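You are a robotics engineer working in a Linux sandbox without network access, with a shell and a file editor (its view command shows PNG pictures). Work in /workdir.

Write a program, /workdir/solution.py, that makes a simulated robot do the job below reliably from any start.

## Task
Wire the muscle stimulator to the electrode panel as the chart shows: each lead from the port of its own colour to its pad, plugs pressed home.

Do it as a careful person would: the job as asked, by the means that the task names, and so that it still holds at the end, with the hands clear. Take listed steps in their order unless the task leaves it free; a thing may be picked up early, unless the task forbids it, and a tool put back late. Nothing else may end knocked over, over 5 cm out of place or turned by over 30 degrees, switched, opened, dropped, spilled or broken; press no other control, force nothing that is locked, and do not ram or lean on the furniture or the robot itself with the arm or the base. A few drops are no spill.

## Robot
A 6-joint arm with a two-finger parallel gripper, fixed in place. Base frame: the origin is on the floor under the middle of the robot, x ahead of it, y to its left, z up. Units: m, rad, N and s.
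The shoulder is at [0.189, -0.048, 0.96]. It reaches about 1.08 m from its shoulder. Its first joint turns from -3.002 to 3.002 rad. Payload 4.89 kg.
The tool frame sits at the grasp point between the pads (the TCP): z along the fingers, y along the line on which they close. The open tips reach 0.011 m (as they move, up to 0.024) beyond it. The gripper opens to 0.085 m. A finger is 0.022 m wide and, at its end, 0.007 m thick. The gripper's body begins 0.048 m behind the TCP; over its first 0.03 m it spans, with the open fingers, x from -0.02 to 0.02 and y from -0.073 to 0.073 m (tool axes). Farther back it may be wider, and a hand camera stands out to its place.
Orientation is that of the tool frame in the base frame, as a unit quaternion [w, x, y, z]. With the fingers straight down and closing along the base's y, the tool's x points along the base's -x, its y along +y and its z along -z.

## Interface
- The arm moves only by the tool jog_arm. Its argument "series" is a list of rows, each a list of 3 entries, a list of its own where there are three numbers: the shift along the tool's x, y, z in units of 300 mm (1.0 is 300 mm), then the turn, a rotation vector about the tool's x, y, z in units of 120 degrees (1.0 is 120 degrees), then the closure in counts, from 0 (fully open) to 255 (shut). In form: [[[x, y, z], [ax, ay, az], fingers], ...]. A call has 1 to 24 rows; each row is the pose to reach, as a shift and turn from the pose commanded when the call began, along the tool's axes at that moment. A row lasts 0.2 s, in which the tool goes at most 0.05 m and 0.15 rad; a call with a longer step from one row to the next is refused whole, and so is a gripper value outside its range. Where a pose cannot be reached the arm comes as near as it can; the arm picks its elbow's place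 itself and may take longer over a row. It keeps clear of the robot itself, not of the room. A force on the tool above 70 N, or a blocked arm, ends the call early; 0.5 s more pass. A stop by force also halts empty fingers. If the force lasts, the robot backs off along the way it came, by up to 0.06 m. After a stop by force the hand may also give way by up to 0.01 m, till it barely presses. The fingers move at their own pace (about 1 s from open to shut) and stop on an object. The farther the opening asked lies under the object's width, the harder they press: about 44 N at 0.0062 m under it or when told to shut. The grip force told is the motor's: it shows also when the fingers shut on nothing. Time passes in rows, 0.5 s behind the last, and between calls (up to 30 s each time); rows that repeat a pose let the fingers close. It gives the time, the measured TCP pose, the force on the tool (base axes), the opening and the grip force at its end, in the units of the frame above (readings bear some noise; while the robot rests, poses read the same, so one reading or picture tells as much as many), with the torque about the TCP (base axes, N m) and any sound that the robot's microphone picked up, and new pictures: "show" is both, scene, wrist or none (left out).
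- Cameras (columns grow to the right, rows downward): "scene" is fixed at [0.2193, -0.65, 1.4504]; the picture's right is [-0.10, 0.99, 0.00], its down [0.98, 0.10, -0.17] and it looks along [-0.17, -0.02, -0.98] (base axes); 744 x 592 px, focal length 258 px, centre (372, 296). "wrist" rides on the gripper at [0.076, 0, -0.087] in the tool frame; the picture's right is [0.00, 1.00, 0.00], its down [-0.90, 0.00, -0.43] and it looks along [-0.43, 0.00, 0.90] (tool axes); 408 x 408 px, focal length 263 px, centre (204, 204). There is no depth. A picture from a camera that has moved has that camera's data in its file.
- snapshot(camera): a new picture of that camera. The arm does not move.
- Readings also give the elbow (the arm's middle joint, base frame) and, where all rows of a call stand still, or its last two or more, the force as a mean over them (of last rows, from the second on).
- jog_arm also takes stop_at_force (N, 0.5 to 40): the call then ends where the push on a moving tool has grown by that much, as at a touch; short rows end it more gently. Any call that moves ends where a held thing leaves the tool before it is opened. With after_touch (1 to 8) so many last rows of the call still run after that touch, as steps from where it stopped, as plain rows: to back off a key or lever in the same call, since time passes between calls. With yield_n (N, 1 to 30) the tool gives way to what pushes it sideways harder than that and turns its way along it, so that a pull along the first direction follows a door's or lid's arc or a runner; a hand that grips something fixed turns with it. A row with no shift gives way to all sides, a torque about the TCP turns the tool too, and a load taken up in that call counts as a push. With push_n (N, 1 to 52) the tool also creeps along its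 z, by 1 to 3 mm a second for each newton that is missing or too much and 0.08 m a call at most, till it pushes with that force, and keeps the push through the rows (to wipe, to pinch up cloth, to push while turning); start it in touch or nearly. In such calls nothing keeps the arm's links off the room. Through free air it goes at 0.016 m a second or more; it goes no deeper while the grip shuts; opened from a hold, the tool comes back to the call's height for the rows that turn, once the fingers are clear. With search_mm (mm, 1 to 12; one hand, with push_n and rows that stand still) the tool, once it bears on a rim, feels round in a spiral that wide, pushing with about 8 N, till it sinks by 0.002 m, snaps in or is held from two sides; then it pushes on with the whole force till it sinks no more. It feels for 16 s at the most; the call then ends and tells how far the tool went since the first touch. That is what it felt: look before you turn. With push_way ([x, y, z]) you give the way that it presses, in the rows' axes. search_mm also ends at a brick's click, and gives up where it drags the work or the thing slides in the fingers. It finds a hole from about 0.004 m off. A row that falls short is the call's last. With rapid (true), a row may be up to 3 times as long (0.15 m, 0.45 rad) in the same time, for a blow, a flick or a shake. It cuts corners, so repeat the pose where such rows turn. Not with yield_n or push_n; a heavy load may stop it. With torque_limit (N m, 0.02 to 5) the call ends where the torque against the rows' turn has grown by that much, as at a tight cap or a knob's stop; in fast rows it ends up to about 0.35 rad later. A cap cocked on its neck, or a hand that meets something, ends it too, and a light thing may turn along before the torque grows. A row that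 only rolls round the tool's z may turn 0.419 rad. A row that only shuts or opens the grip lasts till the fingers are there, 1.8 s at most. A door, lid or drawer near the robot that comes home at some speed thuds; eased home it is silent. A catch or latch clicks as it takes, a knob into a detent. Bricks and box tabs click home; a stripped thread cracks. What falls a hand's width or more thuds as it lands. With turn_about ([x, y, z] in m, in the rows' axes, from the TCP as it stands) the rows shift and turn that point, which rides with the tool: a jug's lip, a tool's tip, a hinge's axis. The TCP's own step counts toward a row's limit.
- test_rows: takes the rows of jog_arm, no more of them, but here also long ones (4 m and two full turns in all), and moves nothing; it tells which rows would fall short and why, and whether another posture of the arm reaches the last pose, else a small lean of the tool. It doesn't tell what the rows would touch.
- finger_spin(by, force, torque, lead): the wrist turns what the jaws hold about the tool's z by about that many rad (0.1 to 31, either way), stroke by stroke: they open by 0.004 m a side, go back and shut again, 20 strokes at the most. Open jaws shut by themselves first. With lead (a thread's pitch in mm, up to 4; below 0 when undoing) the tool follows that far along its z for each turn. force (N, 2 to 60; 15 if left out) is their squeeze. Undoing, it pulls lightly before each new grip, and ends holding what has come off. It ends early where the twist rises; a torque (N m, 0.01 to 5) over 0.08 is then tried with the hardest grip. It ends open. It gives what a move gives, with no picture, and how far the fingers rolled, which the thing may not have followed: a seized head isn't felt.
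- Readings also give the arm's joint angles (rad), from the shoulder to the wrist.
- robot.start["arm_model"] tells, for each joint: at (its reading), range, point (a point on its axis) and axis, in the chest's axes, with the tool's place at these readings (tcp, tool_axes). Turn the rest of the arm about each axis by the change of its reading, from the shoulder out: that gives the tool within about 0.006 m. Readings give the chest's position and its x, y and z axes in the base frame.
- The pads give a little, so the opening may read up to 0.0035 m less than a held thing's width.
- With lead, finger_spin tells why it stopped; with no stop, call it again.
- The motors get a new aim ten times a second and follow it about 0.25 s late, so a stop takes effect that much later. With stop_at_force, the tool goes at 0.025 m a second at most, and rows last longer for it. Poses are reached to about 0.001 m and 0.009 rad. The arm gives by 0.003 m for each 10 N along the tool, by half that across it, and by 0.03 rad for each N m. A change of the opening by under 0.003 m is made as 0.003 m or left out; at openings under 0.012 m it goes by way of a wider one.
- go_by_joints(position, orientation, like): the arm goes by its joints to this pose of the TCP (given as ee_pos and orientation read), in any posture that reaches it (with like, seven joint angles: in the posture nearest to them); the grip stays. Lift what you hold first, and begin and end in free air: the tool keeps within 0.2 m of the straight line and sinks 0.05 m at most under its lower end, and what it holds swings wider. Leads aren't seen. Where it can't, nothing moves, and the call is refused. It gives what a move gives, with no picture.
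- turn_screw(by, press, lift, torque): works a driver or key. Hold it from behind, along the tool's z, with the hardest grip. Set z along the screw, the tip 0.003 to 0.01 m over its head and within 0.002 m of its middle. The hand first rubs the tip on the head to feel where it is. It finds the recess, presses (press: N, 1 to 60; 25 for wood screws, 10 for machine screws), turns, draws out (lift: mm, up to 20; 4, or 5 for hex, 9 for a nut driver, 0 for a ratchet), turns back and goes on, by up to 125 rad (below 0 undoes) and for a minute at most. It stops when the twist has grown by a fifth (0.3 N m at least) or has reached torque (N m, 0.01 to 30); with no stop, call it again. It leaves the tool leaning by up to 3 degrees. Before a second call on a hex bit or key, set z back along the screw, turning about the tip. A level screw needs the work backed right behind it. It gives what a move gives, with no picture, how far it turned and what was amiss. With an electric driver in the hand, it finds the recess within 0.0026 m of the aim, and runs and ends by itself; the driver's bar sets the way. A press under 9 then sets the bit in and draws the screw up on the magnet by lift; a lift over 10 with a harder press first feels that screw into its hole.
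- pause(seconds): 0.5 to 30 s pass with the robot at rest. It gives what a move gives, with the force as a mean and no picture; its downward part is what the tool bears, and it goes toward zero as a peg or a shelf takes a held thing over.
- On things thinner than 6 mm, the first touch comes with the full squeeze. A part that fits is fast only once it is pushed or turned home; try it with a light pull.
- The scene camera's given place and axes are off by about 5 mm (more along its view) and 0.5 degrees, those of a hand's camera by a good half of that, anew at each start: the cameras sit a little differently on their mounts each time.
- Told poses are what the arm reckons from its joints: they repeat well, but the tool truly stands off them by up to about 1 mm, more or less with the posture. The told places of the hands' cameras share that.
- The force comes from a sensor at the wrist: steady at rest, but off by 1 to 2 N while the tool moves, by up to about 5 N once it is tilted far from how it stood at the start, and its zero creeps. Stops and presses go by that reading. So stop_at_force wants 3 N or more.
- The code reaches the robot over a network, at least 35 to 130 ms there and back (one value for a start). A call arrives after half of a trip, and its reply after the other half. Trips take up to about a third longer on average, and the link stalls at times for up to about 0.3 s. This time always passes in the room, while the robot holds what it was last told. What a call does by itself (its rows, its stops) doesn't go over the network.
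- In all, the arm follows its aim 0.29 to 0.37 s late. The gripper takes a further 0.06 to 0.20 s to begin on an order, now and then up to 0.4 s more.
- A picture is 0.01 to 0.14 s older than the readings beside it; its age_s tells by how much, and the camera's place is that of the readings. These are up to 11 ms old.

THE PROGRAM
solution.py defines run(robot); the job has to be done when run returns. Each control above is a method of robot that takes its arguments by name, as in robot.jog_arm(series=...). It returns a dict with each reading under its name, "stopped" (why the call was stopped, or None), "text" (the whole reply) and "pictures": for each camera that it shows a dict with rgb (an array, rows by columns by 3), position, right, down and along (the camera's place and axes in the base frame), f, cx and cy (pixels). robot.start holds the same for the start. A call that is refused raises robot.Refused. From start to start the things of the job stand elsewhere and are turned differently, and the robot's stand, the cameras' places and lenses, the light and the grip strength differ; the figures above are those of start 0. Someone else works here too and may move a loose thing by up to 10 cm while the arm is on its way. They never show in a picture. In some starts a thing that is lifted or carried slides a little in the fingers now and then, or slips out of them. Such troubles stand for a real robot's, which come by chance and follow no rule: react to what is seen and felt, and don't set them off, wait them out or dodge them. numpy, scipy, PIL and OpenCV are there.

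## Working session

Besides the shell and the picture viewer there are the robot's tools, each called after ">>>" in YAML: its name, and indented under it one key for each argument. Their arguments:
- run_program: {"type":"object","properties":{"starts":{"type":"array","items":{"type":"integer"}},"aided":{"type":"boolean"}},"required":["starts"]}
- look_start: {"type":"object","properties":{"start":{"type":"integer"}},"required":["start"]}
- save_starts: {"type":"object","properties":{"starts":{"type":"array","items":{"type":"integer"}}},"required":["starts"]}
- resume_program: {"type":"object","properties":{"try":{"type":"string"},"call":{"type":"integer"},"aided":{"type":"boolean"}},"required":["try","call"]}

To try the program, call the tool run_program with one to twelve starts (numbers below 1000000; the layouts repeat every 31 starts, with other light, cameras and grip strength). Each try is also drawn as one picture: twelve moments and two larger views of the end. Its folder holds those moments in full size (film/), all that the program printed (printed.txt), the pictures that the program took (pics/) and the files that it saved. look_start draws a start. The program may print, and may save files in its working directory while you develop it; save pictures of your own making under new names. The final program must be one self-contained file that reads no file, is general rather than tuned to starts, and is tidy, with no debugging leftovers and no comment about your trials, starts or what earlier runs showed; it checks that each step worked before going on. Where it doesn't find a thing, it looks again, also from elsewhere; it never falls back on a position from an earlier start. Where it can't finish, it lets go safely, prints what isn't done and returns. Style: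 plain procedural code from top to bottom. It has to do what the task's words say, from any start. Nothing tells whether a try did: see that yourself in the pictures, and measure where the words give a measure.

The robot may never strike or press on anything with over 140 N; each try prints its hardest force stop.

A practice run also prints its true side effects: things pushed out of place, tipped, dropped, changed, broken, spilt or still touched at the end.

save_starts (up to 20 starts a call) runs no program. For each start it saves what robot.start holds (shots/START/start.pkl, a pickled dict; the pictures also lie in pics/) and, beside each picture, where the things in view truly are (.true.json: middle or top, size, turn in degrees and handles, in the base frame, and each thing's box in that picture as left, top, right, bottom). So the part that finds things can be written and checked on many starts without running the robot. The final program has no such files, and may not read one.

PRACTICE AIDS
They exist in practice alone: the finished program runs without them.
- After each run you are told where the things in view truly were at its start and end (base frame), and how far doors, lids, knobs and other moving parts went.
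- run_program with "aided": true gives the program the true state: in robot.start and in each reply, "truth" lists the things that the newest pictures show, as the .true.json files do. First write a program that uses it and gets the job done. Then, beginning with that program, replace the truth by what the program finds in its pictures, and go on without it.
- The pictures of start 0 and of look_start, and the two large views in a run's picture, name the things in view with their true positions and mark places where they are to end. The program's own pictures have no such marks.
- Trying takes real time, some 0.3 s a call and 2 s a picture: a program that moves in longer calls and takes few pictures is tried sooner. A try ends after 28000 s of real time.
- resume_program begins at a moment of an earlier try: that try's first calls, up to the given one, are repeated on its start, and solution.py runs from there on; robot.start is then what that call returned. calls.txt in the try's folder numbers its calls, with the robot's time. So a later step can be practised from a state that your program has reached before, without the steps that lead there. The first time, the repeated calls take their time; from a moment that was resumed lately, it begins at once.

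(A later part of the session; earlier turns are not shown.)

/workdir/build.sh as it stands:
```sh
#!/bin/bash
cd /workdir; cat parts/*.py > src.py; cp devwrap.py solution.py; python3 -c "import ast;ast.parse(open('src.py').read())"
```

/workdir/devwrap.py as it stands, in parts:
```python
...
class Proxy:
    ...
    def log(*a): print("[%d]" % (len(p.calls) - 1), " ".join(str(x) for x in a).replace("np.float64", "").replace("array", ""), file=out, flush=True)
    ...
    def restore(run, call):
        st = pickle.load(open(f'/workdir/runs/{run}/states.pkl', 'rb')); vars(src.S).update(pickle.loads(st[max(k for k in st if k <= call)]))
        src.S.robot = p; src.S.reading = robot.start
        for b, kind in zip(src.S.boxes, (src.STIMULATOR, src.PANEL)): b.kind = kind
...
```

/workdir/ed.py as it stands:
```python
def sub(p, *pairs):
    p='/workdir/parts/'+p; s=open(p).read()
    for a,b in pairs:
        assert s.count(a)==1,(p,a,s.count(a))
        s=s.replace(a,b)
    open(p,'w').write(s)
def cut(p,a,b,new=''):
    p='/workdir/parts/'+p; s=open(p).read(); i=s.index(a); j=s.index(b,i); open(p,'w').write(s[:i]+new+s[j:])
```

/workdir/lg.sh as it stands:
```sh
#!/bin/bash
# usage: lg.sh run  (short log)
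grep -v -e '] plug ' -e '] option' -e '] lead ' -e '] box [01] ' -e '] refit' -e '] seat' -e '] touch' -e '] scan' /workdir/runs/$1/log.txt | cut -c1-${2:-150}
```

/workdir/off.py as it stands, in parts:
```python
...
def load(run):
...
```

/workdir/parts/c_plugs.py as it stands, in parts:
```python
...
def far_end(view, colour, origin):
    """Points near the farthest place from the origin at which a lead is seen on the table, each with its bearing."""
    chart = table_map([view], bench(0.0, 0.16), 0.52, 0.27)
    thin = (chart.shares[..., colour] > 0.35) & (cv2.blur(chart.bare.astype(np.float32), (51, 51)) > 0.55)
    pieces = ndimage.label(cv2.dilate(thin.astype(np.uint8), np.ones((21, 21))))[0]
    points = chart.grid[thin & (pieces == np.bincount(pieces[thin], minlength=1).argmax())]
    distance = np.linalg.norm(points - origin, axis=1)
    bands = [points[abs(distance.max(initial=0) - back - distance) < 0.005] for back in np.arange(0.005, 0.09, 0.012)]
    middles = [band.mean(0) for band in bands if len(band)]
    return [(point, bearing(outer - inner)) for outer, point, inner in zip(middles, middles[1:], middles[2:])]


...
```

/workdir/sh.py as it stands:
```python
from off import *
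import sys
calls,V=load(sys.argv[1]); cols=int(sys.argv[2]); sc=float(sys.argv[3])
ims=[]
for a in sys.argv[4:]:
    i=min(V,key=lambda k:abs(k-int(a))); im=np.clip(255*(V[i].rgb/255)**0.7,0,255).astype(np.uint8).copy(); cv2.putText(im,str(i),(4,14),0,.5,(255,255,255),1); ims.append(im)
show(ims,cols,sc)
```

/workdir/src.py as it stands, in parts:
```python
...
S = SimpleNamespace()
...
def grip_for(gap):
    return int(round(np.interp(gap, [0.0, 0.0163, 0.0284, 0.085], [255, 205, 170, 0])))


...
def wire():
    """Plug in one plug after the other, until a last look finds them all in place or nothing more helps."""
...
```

View /workdir/v/a.png

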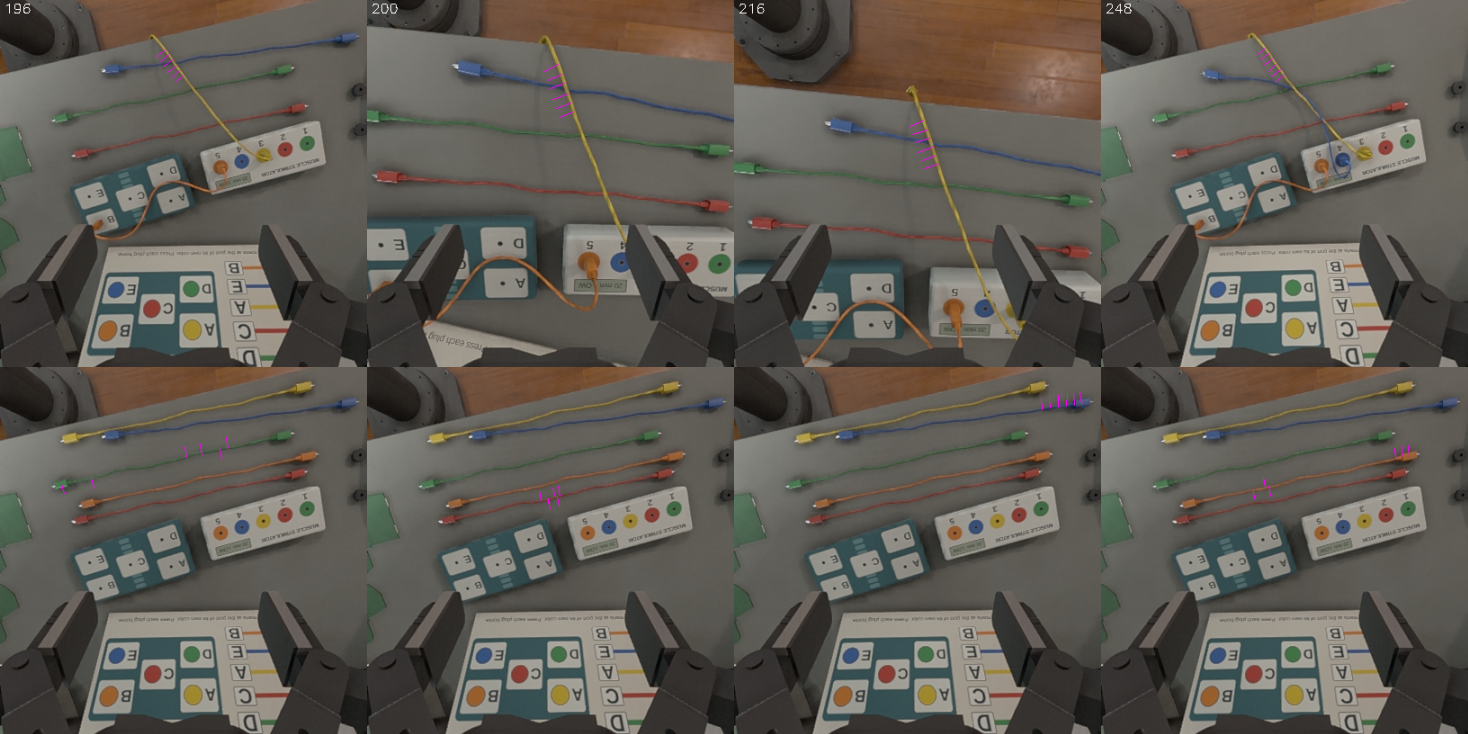

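```bash
cd /workdir && python3 - <<'E'
from ed import *
sub('c_plugs.py',
('''    distance = np.linalg.norm(points - origin, axis=1)
    bands = [points[abs(distance.max(initial=0) - back - distance) < 0.005] for back in np.arange(0.005, 0.09, 0.012)]
''','''    tip = max(points, key=lambda point: np.linalg.norm(point - origin), default=origin)
    bands = [points[abs(np.linalg.norm(points - tip, axis=1) - back) < 0.005] for back in np.arange(0.005, 0.09, 0.012)]
'''))
E
./build.sh
cat > exp_on.py <<'E'
restore("025_start14", 193); S.known_table=None; S.missed=[]; S.grip=grip_for(0.024)
MOST_ROUNDS=3
wire()
E
```

```text
(no output)
```

>>> resume_program:
  try: "025_start14"
  call: 193
  aided: true

```text
start 14: the program ran to its end; ended at 499 s after 108 calls; force stops 0; side effects: none; picture: runs/026_start14/film.png
truly, at the start (base frame, m): blue lead middle [0.659, -0.395, 0.743]; blue plug middle [0.89, -0.414, 0.747], turned -163.0 degrees; blue plug middle [0.428, -0.375, 0.747], turned 154.0 degrees; yellow lead middle [0.576, -0.367, 0.743]; yellow plug middle [0.808, -0.37, 0.747], turned 159.0 degrees; yellow plug middle [0.345, -0.364, 0.747], turned 177.0 degrees; green lead middle [0.53, -0.446, 0.743]; green plug middle [0.762, -0.447, 0.747], turned -150.0 degrees; green plug middle [0.299, -0.445, 0.747], turned 167.0 degrees; orange lead middle [0.574, -0.495, 0.743]; orange plug middle [0.806, -0.496, 0.747], turned 160.0 degrees; orange plug middle [0.343, -0.495, 0.747], turned 178.0 degrees; red lead middle [0.55, -0.525, 0.743]; red plug middle [0.782, -0.525, 0.747], turned 175.0 degrees; red plug middle [0.318, -0.525, 0.747], turned 166.0 degrees; green mailer left inner wall middle [0.164, -0.491, 0.741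], turned to 0.0 degrees (shut 90.0, open 0.0)
truly, at the end (base frame, m): blue lead middle [0.524, -0.535, 0.787]; blue plug middle [0.646, -0.605, 0.799], turned -85.0 degrees; blue plug middle [0.412, -0.355, 0.747], turned 41.0 degrees; yellow lead middle [0.584, -0.698, 0.83]; yellow plug middle [0.69, -0.602, 0.799], turned -85.0 degrees; yellow plug middle [0.487, -0.661, 0.786], turned 106.0 degrees; green lead middle [0.53, -0.446, 0.743]; green plug middle [0.762, -0.447, 0.747], turned -123.0 degrees; green plug middle [0.298, -0.445, 0.747], turned 153.0 degrees; orange lead middle [0.475, -0.656, 0.805]; orange plug middle [0.602, -0.608, 0.799], turned -85.0 degrees; red lead middle [0.55, -0.525, 0.743]; red plug middle [0.782, -0.525, 0.747], turned 56.0 degrees; red plug middle [0.318, -0.525, 0.747], turned 38.0 degrees; muscle stimulator middle [0.691, -0.61, 0.762], turned -176.0 degrees; back electrode panel middle [0.407, -0.638, 0.756], turned -174.0 degrees
truly, parts that move: green mailer left inner wall turns from 90 (shut) to 0 (open) degrees: 0 at the start, 0 to 0 on the way, 0 at the end
```

```bash
cd /workdir && ./lg.sh 026_start14 | head -40; cat > exp_on.py <<'E'
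restore("025_start19", 231); S.known_table=None; S.missed=[]; S.tries=[0]*5
S.grip = OPEN
MOST_ROUNDS=3
wire()
E
./lg.sh 025_start19 | awk -F'[][]' '$2>=205 && $2<=262'; python3 -c "
import pickle;print(sorted(pickle.load(open('runs/025_start19/states.pkl','rb'))))"
```

```text
[9] LOOK AGAIN
[23] CHOICE 2 None None
[25] pinch 0.5 [ 0.5343 -0.3575  0.7647  2.0132  0.    ]
[25] HAUL 2 [(([ 0.5391, -0.3609,  0.7467]), (2.0845982571788917))] [ 0.5343 -0.3575  0.7647  2.0132  0.    ]
[31] pinched [ 0.0002 -0.0005 -0.0003 -0.0005  0.0061] 0.002
[41] CHOICE 2 (1, 0) (0.785, (0.027), 0.0, 0.0022, (0.4))
[52] gap 0.0136 37.9 [-0.6, -1.1, 0.8]
[53] approach 3.0 turn 0.2 run-up 0.0 2
[55] hover [ 0.0001 -0.0003  0.    ] slide 0.001 0.11 [-0.0038  0.      0.025 ]
[58] probe 0 0 0.0054 [-1.1, 1.6, 13.4]
[59] pushed 0.0011 True [-3.0, 3.2, 22.9] 0.0136
[65] collar 0.0077 [-0.6, -0.8, 0.6]
[66] loaded -0.0001 False [-3.0, 5.5, 29.9] 0.0077
[67] home 0.0002 [-0.7, 1.1, 7.3] 0.0077
[78] CHOICE 3 (0, 3) (0.785, (0.027), 0.0, 0.0022, (0.0))
[78] travel 2.3 3
[90] gap 0.0136 37.8 [-0.4, -1.3, -0.5]
[91] approach -3.5 turn 0.0 run-up 0.0 2
[94] hover [-0.0005 -0.0001  0.    ] slide 0.0 0.12 [-0.004   0.      0.0247]
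[97] probe 0 0 0.0045 [-4.4, 1.3, 13.4]
[98] pushed 0.0001 True [-6.0, 2.7, 22.1] 0.0136
[104] collar 0.0077 [-1.3, 0.3, 1.2]
[105] loaded 0.0 False [-4.3, 4.5, 30.7] 0.0077
[106] home 0.0003 [-2.1, 2.2, 7.1] 0.0077
[108] real time 250 cpu 16
[205] CHOICE 2 (1, 0) (0.785, (0.03), -0.1, 0.0022, (1.5))
[214] gap 0.0164 23.2 [-1.9, 0.3, 0.6]
[216] FLATTENED 0.0164 -0.001
[218] FAILED
[223] CHOICE 2 (1, 0) (0.7, (0.03), -0.1, 0.0022, (2.3))
[223] pinch 4.6 [ 0.4485 -0.4394  0.7651  2.2639  0.    ]
[231] CHOICE 2 (1, 0) (0.61, (0.027), 0.0, 0.0022, (1.4))
[240] gap 0.0169 23.1 [-1.2, 0.0, 0.4]
[242] FLATTENED 0.0169 -0.0008
[244] FAILED
[249] CHOICE 2 (1, 0) (0.785, (0.027), 0.0, 0.0022, (0.4))
[258] gap 0.0169 22.5 [-1.9, -0.2, 0.8]
[260] FLATTENED 0.0169 -0.0009
[262] FAILED
[30, 53, 80, 107, 128, 164, 182, 200, 218, 226, 244, 262, 280, 298, 332, 365, 400, 433, 467, 501, 535, 569]
```

```bash
cd /workdir && cat > exp_on.py <<'E'
restore("025_start19", 244); S.known_table=None; S.missed=[]; S.tries=[0]*5
MOST_ROUNDS=2
wire()
E
```

```text
(no output)
```

>>> resume_program:
  try: "025_start19"
  call: 244
  aided: true

```text
start 19: the program ran to its end; ended at 522 s after 73 calls; force stops 0; side effects: none; picture: runs/027_start19/film.png
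truly, at the start (base frame, m): blue lead middle [0.526, -0.271, 0.743]; blue plug middle [0.758, -0.28, 0.747], turned -160.0 degrees; blue plug middle [0.295, -0.261, 0.747], turned 156.0 degrees; yellow lead middle [0.455, -0.321, 0.743]; yellow plug middle [0.686, -0.324, 0.747], turned 159.0 degrees; yellow plug middle [0.223, -0.318, 0.747], turned 177.0 degrees; green lead middle [0.596, -0.35, 0.743]; green plug middle [0.827, -0.365, 0.747], turned -154.0 degrees; green plug middle [0.365, -0.334, 0.747], turned 164.0 degrees; orange lead middle [0.476, -0.384, 0.743]; orange plug middle [0.707, -0.391, 0.747], turned 158.0 degrees; orange plug middle [0.244, -0.376, 0.747], turned 176.0 degrees; red lead middle [0.449, -0.416, 0.743]; red plug middle [0.68, -0.421, 0.747], turned 171.0 degrees; red plug middle [0.217, -0.411, 0.747], turned 163.0 degrees
truly, at the end (base frame, m): blue lead middle [0.526, -0.271, 0.743]; blue plug middle [0.295, -0.261, 0.747], turned 156.0 degrees; yellow lead middle [0.524, -0.545, 0.798]; yellow plug middle [0.64, -0.559, 0.799], turned -84.0 degrees; yellow plug middle [0.444, -0.573, 0.786], turned 51.0 degrees; green lead middle [0.593, -0.352, 0.743]; green plug middle [0.824, -0.366, 0.747], turned -21.0 degrees; green plug middle [0.361, -0.351, 0.747], turned 48.0 degrees; orange lead middle [0.442, -0.496, 0.788]; orange plug middle [0.553, -0.573, 0.799], turned -95.0 degrees; orange plug middle [0.28, -0.399, 0.747], turned 89.0 degrees; red lead middle [0.449, -0.416, 0.743]; red plug middle [0.68, -0.421, 0.747], turned 148.0 degrees; red plug middle [0.217, -0.411, 0.747], turned 144.0 degrees; muscle stimulator middle [0.641, -0.567, 0.762], turned -171.0 degrees; back electrode panel middle [0.363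, -0.555, 0.756], turned -170.0 degrees
```

```bash
cd /workdir && ./lg.sh 027_start19 | head -40; rm exp_on.py
```

```text
[5] CHOICE 2 (1, 0) (0.785, (0.03), -0.1, 0.0022, (1.5))
[14] gap 0.0169 21.9 [-0.9, 0.5, 0.4]
[16] FLATTENED 0.0169 -0.0009
[17] approach 0.2 turn 0.0 run-up 0.0 2
[19] hover [ 0.0008 -0.0004  0.    ] slide 0.0005 0.12 [-0.0018  0.      0.0231]
[22] probe 0 0 0.006 [-2.0, 1.2, 11.6]
[23] pushed 0.0007 True [-2.2, 3.4, 21.0] 0.0169
[29] collar 0.0075 [-0.9, 0.1, 1.8]
[30] loaded -0.0 False [-4.6, 4.6, 32.4] 0.0075
[31] home 0.0004 [-2.2, 0.4, 5.1] 0.0075
[42] CHOICE 4 (0, 4) (0.785, (0.027), 0.0, 0.0052, (1.5))
[45] travel 4.3 3
[53] gap 0.0148 22.6 [1.4, 0.2, 2.6]
[55] FLATTENED 0.0148 0.0
[56] approach -6.5 turn 0.0 run-up 0.0 2
[59] hover [ 0.0004 -0.0009  0.    ] slide -0.0005 0.1 [-0.0059  0.      0.0281]
[62] probe 0 0 0.0049 [-2.3, 1.3, 9.9]
[63] pushed -0.0013 True [-3.5, 2.1, 21.1] 0.014
[69] collar 0.0073 [-2.5, 0.0, 2.0]
[70] loaded 0.0 False [-5.0, 1.8, 30.5] 0.0073
[71] home 0.0003 [-4.0, 1.9, 6.2] 0.0073
[73] real time 170 cpu 9
```

>>> run_program:
  starts: [22,23,24,25,26,27,28,29]
  aided: true

```text
start 22: the program ran to its end; ended at 716 s after 416 calls; force stops 0; side effects: none; picture: runs/028_start22/film.png
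truly, at the start (base frame, m): blue lead middle [0.602, -0.268, 0.743]; blue plug middle [0.834, -0.269, 0.747], turned -158.0 degrees; blue plug middle [0.37, -0.267, 0.747], turned 158.0 degrees; yellow lead middle [0.527, -0.323, 0.743]; yellow plug middle [0.758, -0.314, 0.747], turned 9.0 degrees; yellow plug middle [0.295, -0.335, 0.747], turned 33.0 degrees; green lead middle [0.624, -0.34, 0.743]; green plug middle [0.855, -0.353, 0.747], turned -175.0 degrees; green plug middle [0.393, -0.335, 0.747], turned -84.0 degrees; orange lead middle [0.687, -0.355, 0.744]; orange plug middle [0.912, -0.299, 0.747], turned 146.0 degrees; orange plug middle [0.461, -0.4, 0.747], turned -140.0 degrees; red lead middle [0.595, -0.423, 0.743]; red plug middle [0.826, -0.417, 0.747], turned 174.0 degrees; red plug middle [0.363, -0.43, 0.747], turned 166.0 degrees
truly, at the end (base frame, m): blue lead middle [0.53, -0.542, 0.857]; blue plug middle [0.696, -0.496, 0.799], turned -90.0 degrees; blue plug middle [0.376, -0.509, 0.786], turned 91.0 degrees; yellow lead middle [0.642, -0.598, 0.807]; yellow plug middle [0.74, -0.499, 0.799], turned -89.0 degrees; yellow plug middle [0.539, -0.575, 0.786], turned 101.0 degrees; green lead middle [0.673, -0.507, 0.822]; green plug middle [0.828, -0.505, 0.799], turned -89.0 degrees; green plug middle [0.54, -0.513, 0.786], turned 90.0 degrees; orange lead middle [0.54, -0.576, 0.836]; orange plug middle [0.652, -0.493, 0.799], turned -89.0 degrees; orange plug middle [0.375, -0.571, 0.786], turned -179.0 degrees; red lead middle [0.615, -0.559, 0.849]; red plug middle [0.784, -0.502, 0.799], turned -88.0 degrees; red plug middle [0.458, -0.542, 0.786], turned 1.0 degrees; back electrode panel middle [0.463, -0.542, 0.756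], turned 179.0 degrees
truly, parts that move: green mailer left inner wall turns from 90 (shut) to 0 (open) degrees: 0 at the start, 0 to 0 on the way, 0 at the end

start 23: the program ran to its end; ended at 734 s after 436 calls; force stops 0; side effects: none; picture: runs/028_start23/film.png
truly, at the start (base frame, m): blue lead middle [0.649, -0.287, 0.743]; blue plug middle [0.879, -0.312, 0.747], turned -158.0 degrees; blue plug middle [0.418, -0.262, 0.747], turned 148.0 degrees; yellow lead middle [0.66, -0.334, 0.743]; yellow plug middle [0.891, -0.352, 0.747], turned 31.0 degrees; yellow plug middle [0.428, -0.315, 0.747], turned 2.0 degrees; green lead middle [0.541, -0.334, 0.744]; green plug middle [0.758, -0.272, 0.747], turned 170.0 degrees; green plug middle [0.311, -0.343, 0.747], turned 71.0 degrees; orange lead middle [0.534, -0.388, 0.743]; orange plug middle [0.766, -0.381, 0.747], turned 162.0 degrees; orange plug middle [0.303, -0.394, 0.747], turned 180.0 degrees; red lead middle [0.601, -0.424, 0.743]; red plug middle [0.833, -0.436, 0.747], turned 169.0 degrees; red plug middle [0.37, -0.411, 0.747], turned 161.0 degrees
truly, at the end (base frame, m): blue lead middle [0.474, -0.585, 0.856]; blue plug middle [0.649, -0.577, 0.799], turned -83.0 degrees; blue plug middle [0.317, -0.523, 0.786], turned 88.0 degrees; yellow lead middle [0.586, -0.561, 0.803]; yellow plug middle [0.691, -0.562, 0.799], turned -93.0 degrees; yellow plug middle [0.491, -0.553, 0.789], turned 103.0 degrees; green lead middle [0.599, -0.555, 0.81]; green plug middle [0.771, -0.53, 0.8], turned -82.0 degrees; green plug middle [0.479, -0.493, 0.788], turned 99.0 degrees; orange lead middle [0.458, -0.643, 0.853]; orange plug middle [0.608, -0.593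, 0.8], turned -82.0 degrees; orange plug middle [0.329, -0.584, 0.786], turned 76.0 degrees; red lead middle [0.563, -0.586, 0.851]; red plug middle [0.732, -0.546, 0.799], turned -81.0 degrees; red plug middle [0.404, -0.539, 0.786], turned 99.0 degrees; back electrode panel middle [0.409, -0.537, 0.756], turned -169.0 degrees
not done: a plug of the lead from port 3 to pad A does not go fully home

start 24: the program ran to its end; ended at 700 s after 416 calls; force stops 0; side effects: none; picture: runs/028_start24/film.png
truly, at the start (base frame, m): blue lead middle [0.57, -0.294, 0.743]; blue plug middle [0.802, -0.287, 0.747], turned -156.0 degrees; blue plug middle [0.339, -0.3, 0.747], turned 160.0 degrees; yellow lead middle [0.663, -0.269, 0.743]; yellow plug middle [0.895, -0.271, 0.747], turned 160.0 degrees; yellow plug middle [0.432, -0.267, 0.747], turned 178.0 degrees; green lead middle [0.719, -0.333, 0.743]; green plug middle [0.949, -0.309, 0.747], turned -30.0 degrees; green plug middle [0.488, -0.338, 0.747], turned 10.0 degrees; orange lead middle [0.617, -0.378, 0.743]; orange plug middle [0.848, -0.393, 0.747], turned 156.0 degrees; orange plug middle [0.386, -0.362, 0.747], turned 174.0 degrees; red lead middle [0.67, -0.422, 0.743]; red plug middle [0.901, -0.432, 0.747], turned 169.0 degrees; red plug middle [0.438, -0.412, 0.747], turned 161.0 degrees
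truly, at the end (base frame, m): blue lead middle [0.578, -0.546, 0.854]; blue plug middle [0.749, -0.499, 0.799], turned -87.0 degrees; blue plug middle [0.429, -0.526, 0.786], turned 4.0 degrees; yellow lead middle [0.671, -0.546, 0.812]; yellow plug middle [0.793, -0.503, 0.799], turned -87.0 degrees; yellow plug middle [0.6, -0.565, 0.786], turned 17.0 degrees; green lead middle [0.725, -0.504, 0.822]; green plug middle [0.881, -0.51, 0.799], turned -87.0 degrees; green plug middle [0.592, -0.503, 0.786], turned 93.0 degrees; orange lead middle [0.581, -0.6, 0.833]; orange plug middle [0.705, -0.497, 0.799], turned -87.0 degrees; orange plug middle [0.438, -0.588, 0.786], turned 94.0 degrees; red lead middle [0.674, -0.568, 0.85]; red plug middle [0.837, -0.506, 0.799], turned -86.0 degrees; red plug middle [0.515, -0.546, 0.786], turned 93.0 degrees; back electrode panel middle [0.52, -0.545, 0.756], turned -172.0 degrees
truly, parts that move: green mailer left inner wall turns from 90 (shut) to 0 (open) degrees: 0 at the start, 0 to 0 on the way, 0 at the end

start 25: the program ran to its end; ended at 611 s after 391 calls; force stops 0; side effects: none; picture: runs/028_start25/film.png
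truly, at the start (base frame, m): blue lead middle [0.591, -0.29, 0.743]; blue plug middle [0.822, -0.305, 0.747], turned -162.0 degrees; blue plug middle [0.36, -0.274, 0.747], turned 155.0 degrees; yellow lead middle [0.436, -0.31, 0.743]; yellow plug middle [0.667, -0.304, 0.747], turned 162.0 degrees; yellow plug middle [0.204, -0.316, 0.747], turned 180.0 degrees; green lead middle [0.42, -0.434, 0.743]; green plug middle [0.652, -0.437, 0.747], turned -151.0 degrees; green plug middle [0.188, -0.431, 0.747], turned 167.0 degrees; orange lead middle [0.521, -0.346, 0.743]; orange plug middle [0.752, -0.321, 0.747], turned 166.0 degrees; orange plug middle [0.291, -0.371, 0.747], turned -176.0 degrees; red lead middle [0.518, -0.391, 0.743]; red plug middle [0.749, -0.374, 0.747], turned 176.0 degrees; red plug middle [0.287, -0.408, 0.747], turned 168.0 degrees; back electrode panel middle [0.36, -0.525, 0.756], turned 180.0 degrees
truly, at the end (base frame, m): blue lead middle [0.43, -0.542, 0.857]; blue plug middle [0.604, -0.525, 0.799], turned -96.0 degrees; blue plug middle [0.273, -0.494, 0.786], turned 85.0 degrees; yellow lead middle [0.531, -0.612, 0.856]; yellow plug middle [0.647, -0.535, 0.799], turned -96.0 degrees; yellow plug middle [0.437, -0.556, 0.786], turned 95.0 degrees; green lead middle [0.565, -0.567, 0.858]; green plug middle [0.733, -0.555, 0.799], turned -96.0 degrees; green plug middle [0.437, -0.494, 0.786], turned -5.0 degrees; orange lead middle [0.417, -0.587, 0.857]; orange plug middle [0.561, -0.515, 0.799], turned -96.0 degrees; orange plug middle [0.273, -0.556, 0.786], turned 85.0 degrees; red lead middle [0.512, -0.567, 0.855]; red plug middle [0.69, -0.545, 0.799], turned -96.0 degrees; red plug middle [0.355, -0.525,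 0.786], turned -5.0 degrees; back electrode panel middle [0.36, -0.525, 0.756], turned -180.0 degrees

start 26: the program ran to its end; ended at 682 s after 414 calls; force stops 0; side effects: none; picture: runs/028_start26/film.png
truly, at the start (base frame, m): blue lead middle [0.536, -0.31, 0.744]; blue plug middle [0.766, -0.294, 0.747], turned 94.0 degrees; blue plug middle [0.306, -0.325, 0.747], turned -162.0 degrees; yellow lead middle [0.674, -0.293, 0.743]; yellow plug middle [0.903, -0.264, 0.747], turned 161.0 degrees; yellow plug middle [0.446, -0.328, 0.747], turned -169.0 degrees; green lead middle [0.629, -0.323, 0.748]; green plug middle [0.846, -0.344, 0.748], turned 152.0 degrees; green plug middle [0.406, -0.36, 0.747], turned -109.0 degrees; orange lead middle [0.701, -0.323, 0.744]; orange plug middle [0.931, -0.313, 0.747], turned 116.0 degrees; orange plug middle [0.482, -0.376, 0.747], turned -148.0 degrees; red lead middle [0.621, -0.404, 0.743]; red plug middle [0.853, -0.396, 0.747], turned 174.0 degrees; red plug middle [0.39, -0.412, 0.747], turned 166.0 degrees
truly, at the end (base frame, m): blue lead middle [0.562, -0.506, 0.81]; blue plug middle [0.384, -0.49, 0.786], turned 177.0 degrees; blue plug middle [0.691, -0.522, 0.799], turned 88.0 degrees; yellow lead middle [0.635, -0.622, 0.848]; yellow plug middle [0.735, -0.522, 0.799], turned -94.0 degrees; yellow plug middle [0.53, -0.586, 0.786], turned 98.0 degrees; green lead middle [0.677, -0.511, 0.817]; green plug middle [0.823, -0.521, 0.799], turned -94.0 degrees; green plug middle [0.544, -0.526, 0.786], turned 87.0 degrees; orange lead middle [0.517, -0.59, 0.855]; orange plug middle [0.647, -0.522, 0.799], turned -94.0 degrees; orange plug middle [0.37, -0.55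, 0.786], turned 142.0 degrees; red lead middle [0.614, -0.577, 0.838]; red plug middle [0.779, -0.522, 0.799], turned -94.0 degrees; red plug middle [0.457, -0.538, 0.786], turned 86.0 degrees; back electrode panel middle [0.462, -0.539, 0.756], turned 167.0 degrees
truly, parts that move: green mailer left inner wall turns from 90 (shut) to 0 (open) degrees: 0 at the start, 0 to 0 on the way, 0 at the end

start 27: the program ran to its end; ended at 662 s after 407 calls; force stops 0; side effects: none; picture: runs/028_start27/film.png
truly, at the start (base frame, m): blue lead middle [0.643, -0.324, 0.743]; blue plug middle [0.875, -0.315, 0.747], turned -156.0 degrees; blue plug middle [0.411, -0.332, 0.747], turned 161.0 degrees; yellow lead middle [0.607, -0.368, 0.743]; yellow plug middle [0.838, -0.37, 0.747], turned 160.0 degrees; yellow plug middle [0.375, -0.366, 0.747], turned 178.0 degrees; green lead middle [0.522, -0.429, 0.744]; green plug middle [0.753, -0.416, 0.747], turned -133.0 degrees; green plug middle [0.291, -0.433, 0.747], turned -169.0 degrees; orange lead middle [0.629, -0.427, 0.743]; orange plug middle [0.861, -0.429, 0.747], turned 119.0 degrees; orange plug middle [0.398, -0.415, 0.747], turned 2.0 degrees; red lead middle [0.64, -0.486, 0.743]; red plug middle [0.871, -0.503, 0.747], turned 168.0 degrees; red plug middle [0.409, -0.469, 0.747], turned 160.0 degrees
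truly, at the end (base frame, m): blue lead middle [0.513, -0.604, 0.854]; blue plug middle [0.686, -0.597, 0.799], turned -95.0 degrees; blue plug middle [0.363, -0.538, 0.786], turned 86.0 degrees; yellow lead middle [0.606, -0.602, 0.807]; yellow plug middle [0.73, -0.603, 0.799], turned -95.0 degrees; yellow plug middle [0.527, -0.599, 0.786], turned 85.0 degrees; green lead middle [0.654, -0.624, 0.853]; green plug middle [0.817, -0.615, 0.799], turned -95.0 degrees; green plug middle [0.527, -0.537, 0.786], turned 85.0 degrees; orange lead middle [0.508, -0.649, 0.856]; orange plug middle [0.642, -0.591, 0.799], turned -107.0 degrees; orange plug middle [0.364, -0.6, 0.786], turned 153.0 degrees; red lead middle [0.598, -0.627, 0.847]; red plug middle [0.773, -0.609, 0.799], turned -96.0 degrees; red plug middle [0.445, -0.568, 0.786], turned 71.0 degrees; back electrode panel middle [0.45, -0.568, 0.756], turned -180.0 degrees
truly, parts that move: green mailer left inner wall turns from 90 (shut) to 0 (open) degrees: 0 at the start, 0 to 0 on the way, 0 at the end

start 28: the program ran to its end; ended at 659 s after 412 calls; force stops 0; side effects: none; picture: runs/028_start28/film.png
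truly, at the start (base frame, m): blue lead middle [0.679, -0.308, 0.743]; blue plug middle [0.911, -0.319, 0.747], turned -91.0 degrees; blue plug middle [0.448, -0.297, 0.747], turned 98.0 degrees; yellow lead middle [0.598, -0.317, 0.744]; yellow plug middle [0.83, -0.303, 0.747], turned -168.0 degrees; yellow plug middle [0.367, -0.324, 0.747], turned 122.0 degrees; green lead middle [0.6, -0.355, 0.743]; green plug middle [0.832, -0.355, 0.747], turned -154.0 degrees; green plug middle [0.368, -0.355, 0.747], turned 169.0 degrees; orange lead middle [0.526, -0.441, 0.744]; orange plug middle [0.753, -0.401, 0.747], turned 140.0 degrees; orange plug middle [0.299, -0.449, 0.747], turned -125.0 degrees; red lead middle [0.64, -0.432, 0.743]; red plug middle [0.871, -0.432, 0.747], turned -119.0 degrees; red plug middle [0.41, -0.418, 0.747], turned -97.0 degrees; back electrode panel middle [0.463, -0.561, 0.756], turned -173.0 degrees
truly, at the end (base frame, m): blue lead middle [0.53, -0.56, 0.859]; blue plug middle [0.687, -0.496, 0.799], turned -84.0 degrees; blue plug middle [0.373, -0.541, 0.786], turned 96.0 degrees; yellow lead middle [0.625, -0.577, 0.817]; yellow plug middle [0.731, -0.497, 0.799], turned -85.0 degrees; yellow plug middle [0.543, -0.583, 0.786], turned 110.0 degrees; green lead middle [0.665, -0.509, 0.82]; green plug middle [0.819, -0.499, 0.799], turned -84.0 degrees; green plug middle [0.536, -0.522, 0.786], turned 94.0 degrees; orange lead middle [0.53, -0.604, 0.842]; orange plug middle [0.643, -0.496, 0.799], turned -84.0 degrees; orange plug middle [0.38, -0.602, 0.786], turned 96.0 degrees; red lead middle [0.615, -0.57, 0.855]; red plug middle [0.775, -0.498, 0.799], turned -84.0 degrees; red plug middle [0.458, -0.562, 0.786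], turned 98.0 degrees; back electrode panel middle [0.463, -0.561, 0.756], turned -173.0 degrees
truly, parts that move: green mailer left inner wall turns from 90 (shut) to 0 (open) degrees: 0 at the start, 0 to 0 on the way, 0 at the end

start 29: the program ran to its end; ended at 677 s after 413 calls; force stops 0; side effects: none; picture: runs/028_start29/film.png
truly, at the start (base frame, m): blue lead middle [0.616, -0.324, 0.743]; blue plug middle [0.848, -0.327, 0.747], turned -159.0 degrees; blue plug middle [0.384, -0.319, 0.747], turned 158.0 degrees; yellow lead middle [0.565, -0.367, 0.743]; yellow plug middle [0.797, -0.374, 0.747], turned 158.0 degrees; yellow plug middle [0.333, -0.359, 0.747], turned 176.0 degrees; green lead middle [0.667, -0.395, 0.743]; green plug middle [0.898, -0.377, 0.747], turned -146.0 degrees; green plug middle [0.436, -0.413, 0.747], turned 172.0 degrees; orange lead middle [0.692, -0.433, 0.743]; orange plug middle [0.923, -0.42, 0.747], turned 163.0 degrees; orange plug middle [0.461, -0.445, 0.747], turned -179.0 degrees; red lead middle [0.652, -0.482, 0.743]; red plug middle [0.882, -0.458, 0.747], turned 178.0 degrees; red plug middle [0.421, -0.507, 0.747], turned 170.0 degrees; back electrode panel middle [0.478, -0.605, 0.756], turned 176.0 degrees
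truly, at the end (base frame, m): blue lead middle [0.543, -0.602, 0.859]; blue plug middle [0.706, -0.553, 0.799], turned -86.0 degrees; blue plug middle [0.393, -0.569, 0.786], turned 93.0 degrees; yellow lead middle [0.636, -0.607, 0.806]; yellow plug middle [0.75, -0.549, 0.799], turned -86.0 degrees; yellow plug middle [0.553, -0.641, 0.786], turned 105.0 degrees; green lead middle [0.682, -0.562, 0.821]; green plug middle [0.837, -0.539, 0.799], turned -86.0 degrees; green plug middle [0.556, -0.579, 0.786], turned 93.0 degrees; orange lead middle [0.548, -0.644, 0.85]; orange plug middle [0.663, -0.558, 0.799], turned -87.0 degrees; orange plug middle [0.389, -0.631, 0.786], turned -176.0 degrees; red lead middle [0.634, -0.614, 0.856]; red plug middle [0.794, -0.544, 0.799], turned -86.0 degrees; red plug middle [0.473, -0.605, 0.786], turned 96.0 degrees; back electrode panel middle [0.478, -0.605, 0.756], turned 176.0 degrees
truly, parts that move: green mailer left inner wall turns from 90 (shut) to 0 (open) degrees: 0 at the start, 0 to 0 on the way, 0 at the end
```

```bash
cd /workdir && python3 res.py 028
```

```text
028_start22 [416] real time 943 cpu 45 | grip ['28.5'] | run-ups [] | extra probes 2 | home -0.4..0.3
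     141:shift 141:pinch  399:sideways [414] check (0, 0) 0.0105 0.13 False [414] check (0, 1) 0.011 0.11 False [414] check (0, 2) 0.012 0.12 False [414] check (0, 3) 0.009 0.1 False [414] check (0, 4) 0.0105 0.13 False
028_start23 [436] real time 976 cpu 45 | grip ['24.2'] | run-ups ['0.045'] | extra probes 0 | home 0.0..3.0
     82:FLATTENED 306:sideways 317:COMB 327:COMB 337:COMB 347:COMB [434] check (0, 0) 0.012 0.16 False [434] check (0, 1) 0.011 0.09 False [434] check (0, 2) 0.011 0.1 False [434] check (0, 3) 0.01 0.12 False [434] check (0, 4) 0.0075 0.13 False [436] PRINT not done: a plug of the lead from port 3 to pad A does not go fully home
028_start24 [416] real time 893 cpu 47 | grip ['37.2'] | run-ups ['0.015'] | extra probes 1 | home 0.2..0.5
     253:shift [414] check (0, 0) 0.0095 0.14 False [414] check (0, 1) 0.008 0.08 False [414] check (0, 2) 0.012 0.2 False [414] check (0, 3) 0.0075 0.11 False [414] check (0, 4) 0.0075 0.12 False
028_start25 [391] real time 878 cpu 41 | grip ['29.0'] | run-ups [] | extra probes 0 | home -0.3..0.3
     [389] check (0, 0) 0.01 0.13 False [389] check (0, 1) 0.011 0.1 False [389] check (0, 2) 0.011 0.09 False [389] check (0, 3) 0.0085 0.1 False [389] check (0, 4) 0.0085 0.11 False
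028_start26 [414] real time 891 cpu 45 | grip ['26.3'] | run-ups ['0.02'] | extra probes 0 | home -0.2..0.4
     213:shift [412] check (0, 0) 0.01 0.13 False [412] check (0, 1) 0.0105 0.1 False [412] check (0, 2) 0.0065 0.07 False [412] check (0, 4) 0.005 0.1 False
028_start27 [407] real time 910 cpu 47 | grip ['23.2'] | run-ups [] | extra probes 0 | home -0.2..0.2
     69:shift 69:pinch  368:MOVED [405] check (0, 0) 0.0105 0.13 False [405] check (0, 1) 0.0105 0.1 False [405] check (0, 2) 0.0105 0.09 False [405] check (0, 3) 0.0105 0.1 False [405] check (0, 4) 0.0085 0.13 False
028_start28 [412] real time 853 cpu 43 | grip ['36.5'] | run-ups [] | extra probes 0 | home -0.0..0.3
     248:shift [410] check (0, 0) 0.0105 0.14 False [410] check (0, 1) 0.011 0.1 False [410] check (0, 2) 0.012 0.17 False [410] check (0, 3) 0.01 0.1 False [410] check (0, 4) 0.011 0.13 False
028_start29 [413] real time 908 cpu 44 | grip ['40.7'] | run-ups ['0.015'] | extra probes 0 | home 0.0..0.5
     249:shift 249:pinch  [411] check (0, 0) 0.0095 0.11 False [411] check (0, 1) 0.0065 0.09 False [411] check (0, 2) 0.012 0.15 False [411] check (0, 3) 0.007 0.1 False [411] check (0, 4) 0.006 0.11 False
```

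```bash
cd /workdir && ./lg.sh 028_start23 | awk -F'[][]' '$2>=278 && $2<=430' | grep -v -e collar; python3 - <<'E'
from off import *
calls,V=load('028_start23'); print([i for i in V if i>270])
E
```

```text
[278] loaded -0.0001 False [-4.9, 2.2, 30.1] 0.0076
[279] home 0.0001 [-2.2, 1.4, 7.4] 0.0076
[286] CHOICE 2 (1, 0) (0.7, (0.027), 0.0, 0.0022, (1.0))
[297] gap 0.0136 24.1 [2.2, 1.0, 0.0]
[298] approach 28.5 turn 0.0 run-up 0.0 2
[300] hover False slide 0.0015 0.12 [-0.0031  0.      0.0241]
[303] probe 0 0 0.0061 [-2.1, 2.4, 11.3]
[304] pushed 0.0033 False [-2.3, 0.4, 23.4] 0.0136
[306] sideways 0.0005 [-7.5, -0.2, 3.2]
[313] loaded 0.0003 True [-0.1, -1.8, 28.0] 0.0076
[314] home 0.003 [-0.6, -1.7, 10.7] 0.0076
[317] COMB -1 0.0005 [-0.3, -2.0, 1.3]
[323] loaded 0.0012 False [1.1, -1.6, 30.4] 0.008
[324] home 0.003 [-1.1, -1.4, 6.6] 0.008
[327] COMB 1 0.0003 [-1.1, -2.3, 1.4]
[333] loaded 0.0007 False [-2.0, -0.5, 27.7] 0.008
[334] home 0.0027 [-2.0, -2.5, 7.3] 0.008
[337] COMB -1 0.0038 [-0.7, -1.5, 0.7]
[343] loaded 0.0009 False [1.0, -1.5, 27.6] 0.008
[344] home 0.0028 [-0.1, -1.5, 8.9] 0.008
[347] COMB 1 0.0025 [-1.5, -1.4, 1.8]
[353] loaded 0.0013 False [-0.6, -1.6, 30.5] 0.008
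[354] home 0.0027 [-0.4, -2.9, 5.8] 0.008
[365] CHOICE 3 (0, 3) (0.785, (0.027), 0.0, 0.0022, (0.0))
[368] travel 1.3 3
[377] gap 0.0136 23.2 [-1.8, 0.1, 1.2]
[378] approach 21.9 turn 0.0 run-up 0.045 2
[381] hover [-0.0005 -0.0001  0.    ] slide 0.001 0.14 [-0.0037  0.      0.0245]
[383] swept [ 0.0003  0.0002  0.0002 -0.001  -0.0058] [-1.3, -0.4, -0.3] None
[385] probe 0 0 0.0062 [-3.9, 1.6, 12.6]
[386] pushed 0.0013 True [-3.7, 1.0, 22.4] 0.0136
[393] loaded -0.0001 False [-5.8, 0.2, 30.5] 0.008
[394] home 0.0 [-3.9, 0.1, 7.2] 0.008
[401] CHOICE 3 (1, 4) (0.785, (0.027), 0.0, 0.0022, (0.5))
[412] gap 0.0136 23.4 [1.8, 2.2, 0.3]
[413] approach 1.4 turn -0.2 run-up 0.0 2
[415] hover [-0.0006  0.0003  0.    ] slide 0.001 0.09 [-0.0035  0.      0.0249]
[418] probe 0 0 0.0055 [-4.1, 0.4, 10.9]
[419] pushed 0.0008 True [-3.6, 2.2, 22.6] 0.0136
[426] loaded 0.0002 False [-4.0, 2.0, 30.3] 0.0076
[427] home 0.0005 [-2.8, 0.0, 5.4] 0.0076
[284, 286, 288, 291, 294, 300, 359, 361, 363, 365, 367, 371, 374, 381, 399, 401, 403, 406, 409, 415, 432, 434, 436]
```

```bash
cd /workdir && python3 sh.py 028_start23 3 1.25 284 288 300 359 403 436; ./lg.sh 028_start23 | grep -e CHOICE -e approach | cut -c1-70
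```

```text
[39] CHOICE 4 (0, 4) (0.785, (0.027), 0.0, 0.0022, (0.0))
[49] approach -6.5 turn 0.0 run-up 0.0 2
[71] CHOICE 4 (1, 1) (0.785, (0.027), 0.0, 0.0022, (0.0))
[83] approach 0.3 turn 0.0 run-up 0.0 2
[109] CHOICE 1 (0, 1) (0.7, (0.021), 0.0, 0.0022, (1.5))
[121] approach -6.5 turn 0.0 run-up 0.0 2
[143] CHOICE 1 (1, 2) (0.785, (0.027), 0.0, 0.0022, (0.0))
[155] approach 0.3 turn 0.0 run-up 0.0 2
[181] CHOICE 0 (0, 0) (0.785, (0.027), 0.0, 0.0052, (1.5))
[193] approach -6.0 turn 0.0 run-up 0.0 2
[215] CHOICE 0 (1, 3) (0.785, (0.027), 0.0, 0.0022, (0.0))
[227] approach 0.2 turn 0.0 run-up 0.0 2
[252] CHOICE 2 (0, 2) (0.785, (0.027), 0.0, 0.0022, (0.0))
[264] approach 34.0 turn -0.2 run-up 0.0 2
[286] CHOICE 2 (1, 0) (0.7, (0.027), 0.0, 0.0022, (1.0))
[298] approach 28.5 turn 0.0 run-up 0.0 2
[365] CHOICE 3 (0, 3) (0.785, (0.027), 0.0, 0.0022, (0.0))
[378] approach 21.9 turn 0.0 run-up 0.045 2
[401] CHOICE 3 (1, 4) (0.785, (0.027), 0.0, 0.0022, (0.5))
[413] approach 1.4 turn -0.2 run-up 0.0 2
```

View /workdir/v/a.png

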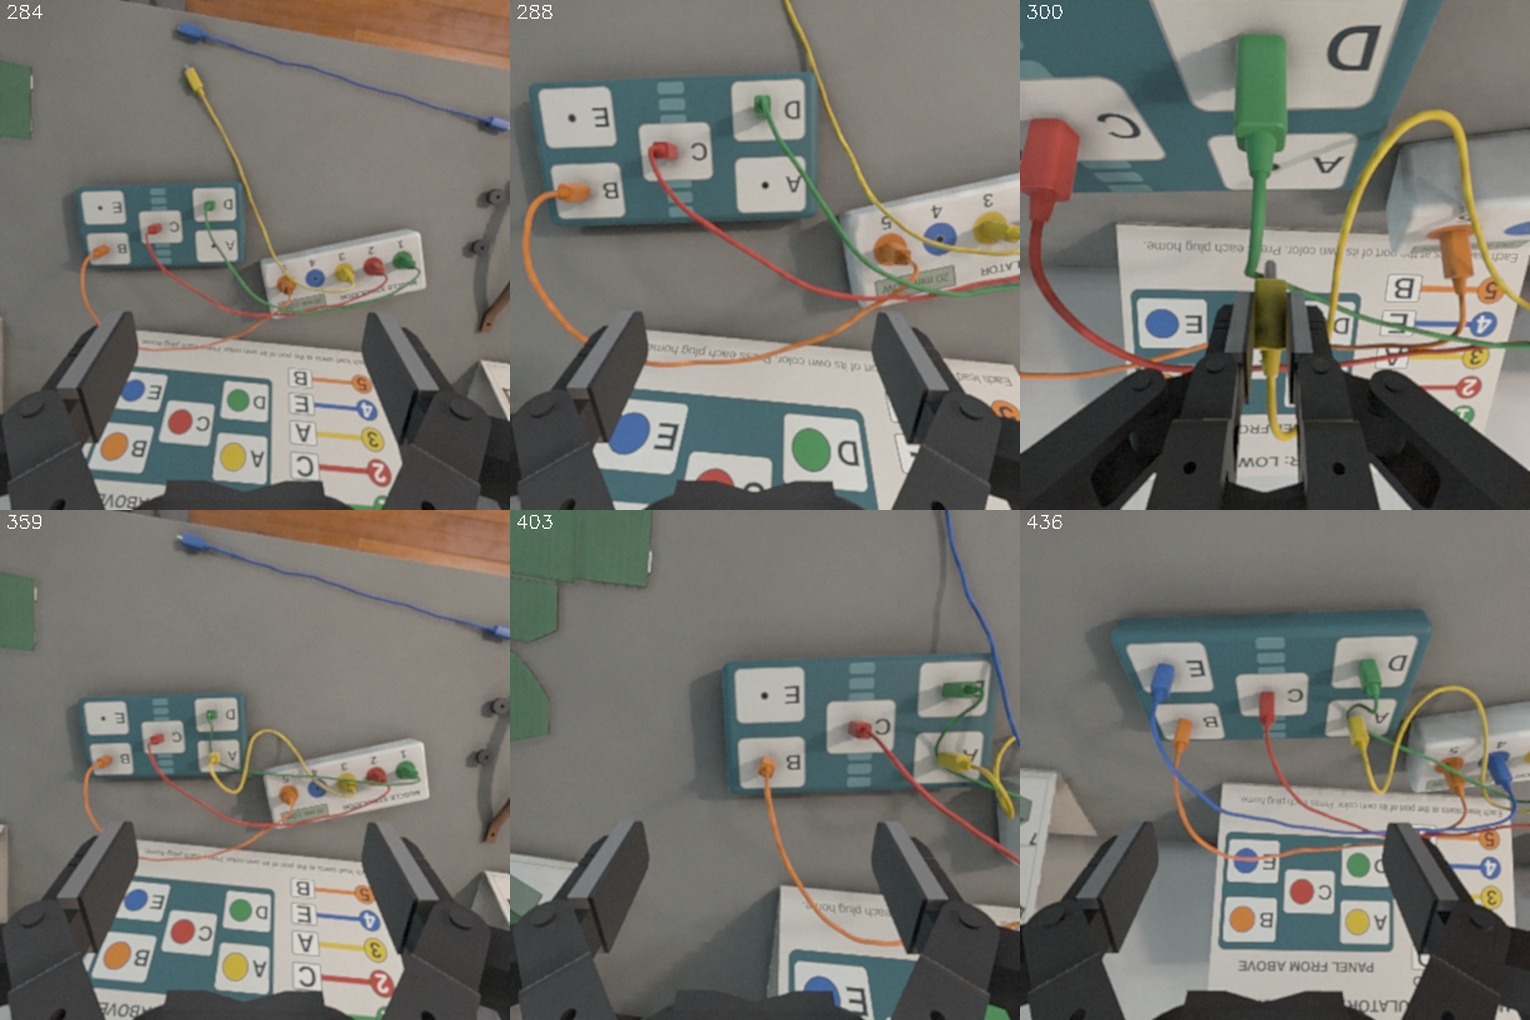

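```bash
cd /workdir && cat > /tmp/od.py <<'E'
import glob,re,sys
for d in sorted(glob.glob('/workdir/runs/%s_*'%sys.argv[1])):
    out=[];cur=None
    for l in open(d+'/log.txt'):
        m=re.search(r'CHOICE (\d) \((\d), (\d)\)',l)
        if m: cur=('ABCDE'[int(m.group(3))] if m.group(2)=='1' else 'gryb o'.replace(' ','')[int(m.group(3))]); x=''
        m=re.search(r'approach (\S+) turn (\S+) run-up (\S+)',l)
        if m: x='' if float(m.group(1))<5 else '(%.0f,%s,%s)'%(float(m.group(1)),m.group(2),m.group(3)); out.append(cur+x)
        if 'COMB' in l: out[-1]+='!'
        if 'sideways' in l: out[-1]+='~'
    print(d.split('/')[-1],' '.join(out))
E
python3 /tmp/od.py '02[458]'; grep -h -e '] lead' runs/028_start23/log.txt | tr '\n' ';'
```

```text
024_start0 o B r C g D y A(37,0.6,0.015) b E
024_start11 o~ B B y A b E r C(9,0.0,0.0) g D
024_start12 y A~ o~ B~ b E r C(18,0.0,0.0)~ g~ D~
024_start4 o B y A b E r C(8,0.0,0.0) g D
024_start6 o B r C g D~ b E y A(94,0.6,0.03)
024_start9 o B y A(13,0.2,0.0) b E g D r C(13,-0.2,0.0)
025_start13 o B y A r C b(10,0.2,0.01) E g D
025_start14 o B y b E r C(16,0.0,0.0) g D!!
025_start15 o B y A b E r C(12,-0.2,0.0) g D
025_start17 g D o B b E y~ A(28,0.2,0.0) r C
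025_start18 r C y A(21,0.0,0.0) o B E b(6,0.0,0.0)~ g D
025_start19 o o y B o b E r C(7,-0.2,0.0) g D(5,0.6,0.015)
025_start20 y A o B b E r C(14,-0.2,0.0) g D
025_start21 y~ A~ b~ E~ r~ C(8,-0.2,0.0)~ o(8,0.0,0.0)~ B(14,0.6,0.0) g~ D~
028_start22 o B y A(20,0.2,0.0) b E r C(18,0.0,0.0) g D~
028_start23 o B r C g D y(34,-0.2,0.0) A(28,0.0,0.0)~!!!! b(22,0.0,0.045) E
028_start24 o B y A(6,0.2,0.0) b E r C(11,0.0,0.0) g D
028_start25 o B y A b E r C(16,0.0,0.0) g D
028_start26 r C b E y A(52,0.2,0.02) o B(7,1.0,0.0) g D
028_start27 y A b E r C(7,-0.2,0.0) g D o(15,-0.2,0.0) B(9,1.2,0.0)
028_start28 o B y A(5,0.2,0.0) b E r C(14,0.0,0.0) g D
028_start29 o B y A(20,0.2,0.0) b E r C(20,0.0,0.0) g D
[39] lead 0 hidden 0.06;[39] lead 1 hidden 0.06;[39] lead 2 hidden 5.66;[39] lead 3 hidden 5.86;[39] lead 4 hidden 0.05;[71] lead 0 hidden 20.0;[71] lead 1 hidden 0.14;[71] lead 2 hidden 1.5;[71] lead 3 hidden 1.5;[109] lead 0 hidden 0.06;[109] lead 1 hidden 0.06;[109] lead 2 hidden 4.46;[109] lead 3 hidden 5.16;[143] lead 0 hidden 20.0;[143] lead 2 hidden 1.5;[143] lead 3 hidden 1.5;[181] lead 0 hidden 0.06;[181] lead 2 hidden 4.96;[181] lead 3 hidden 5.46;[215] lead 2 hidden 1.5;[215] lead 3 hidden 1.5;[252] lead 2 hidden 0.06;[252] lead 3 hidden 0.06;[286] lead 3 hidden 1.5;[365] lead 3 hidden 0.06;
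```

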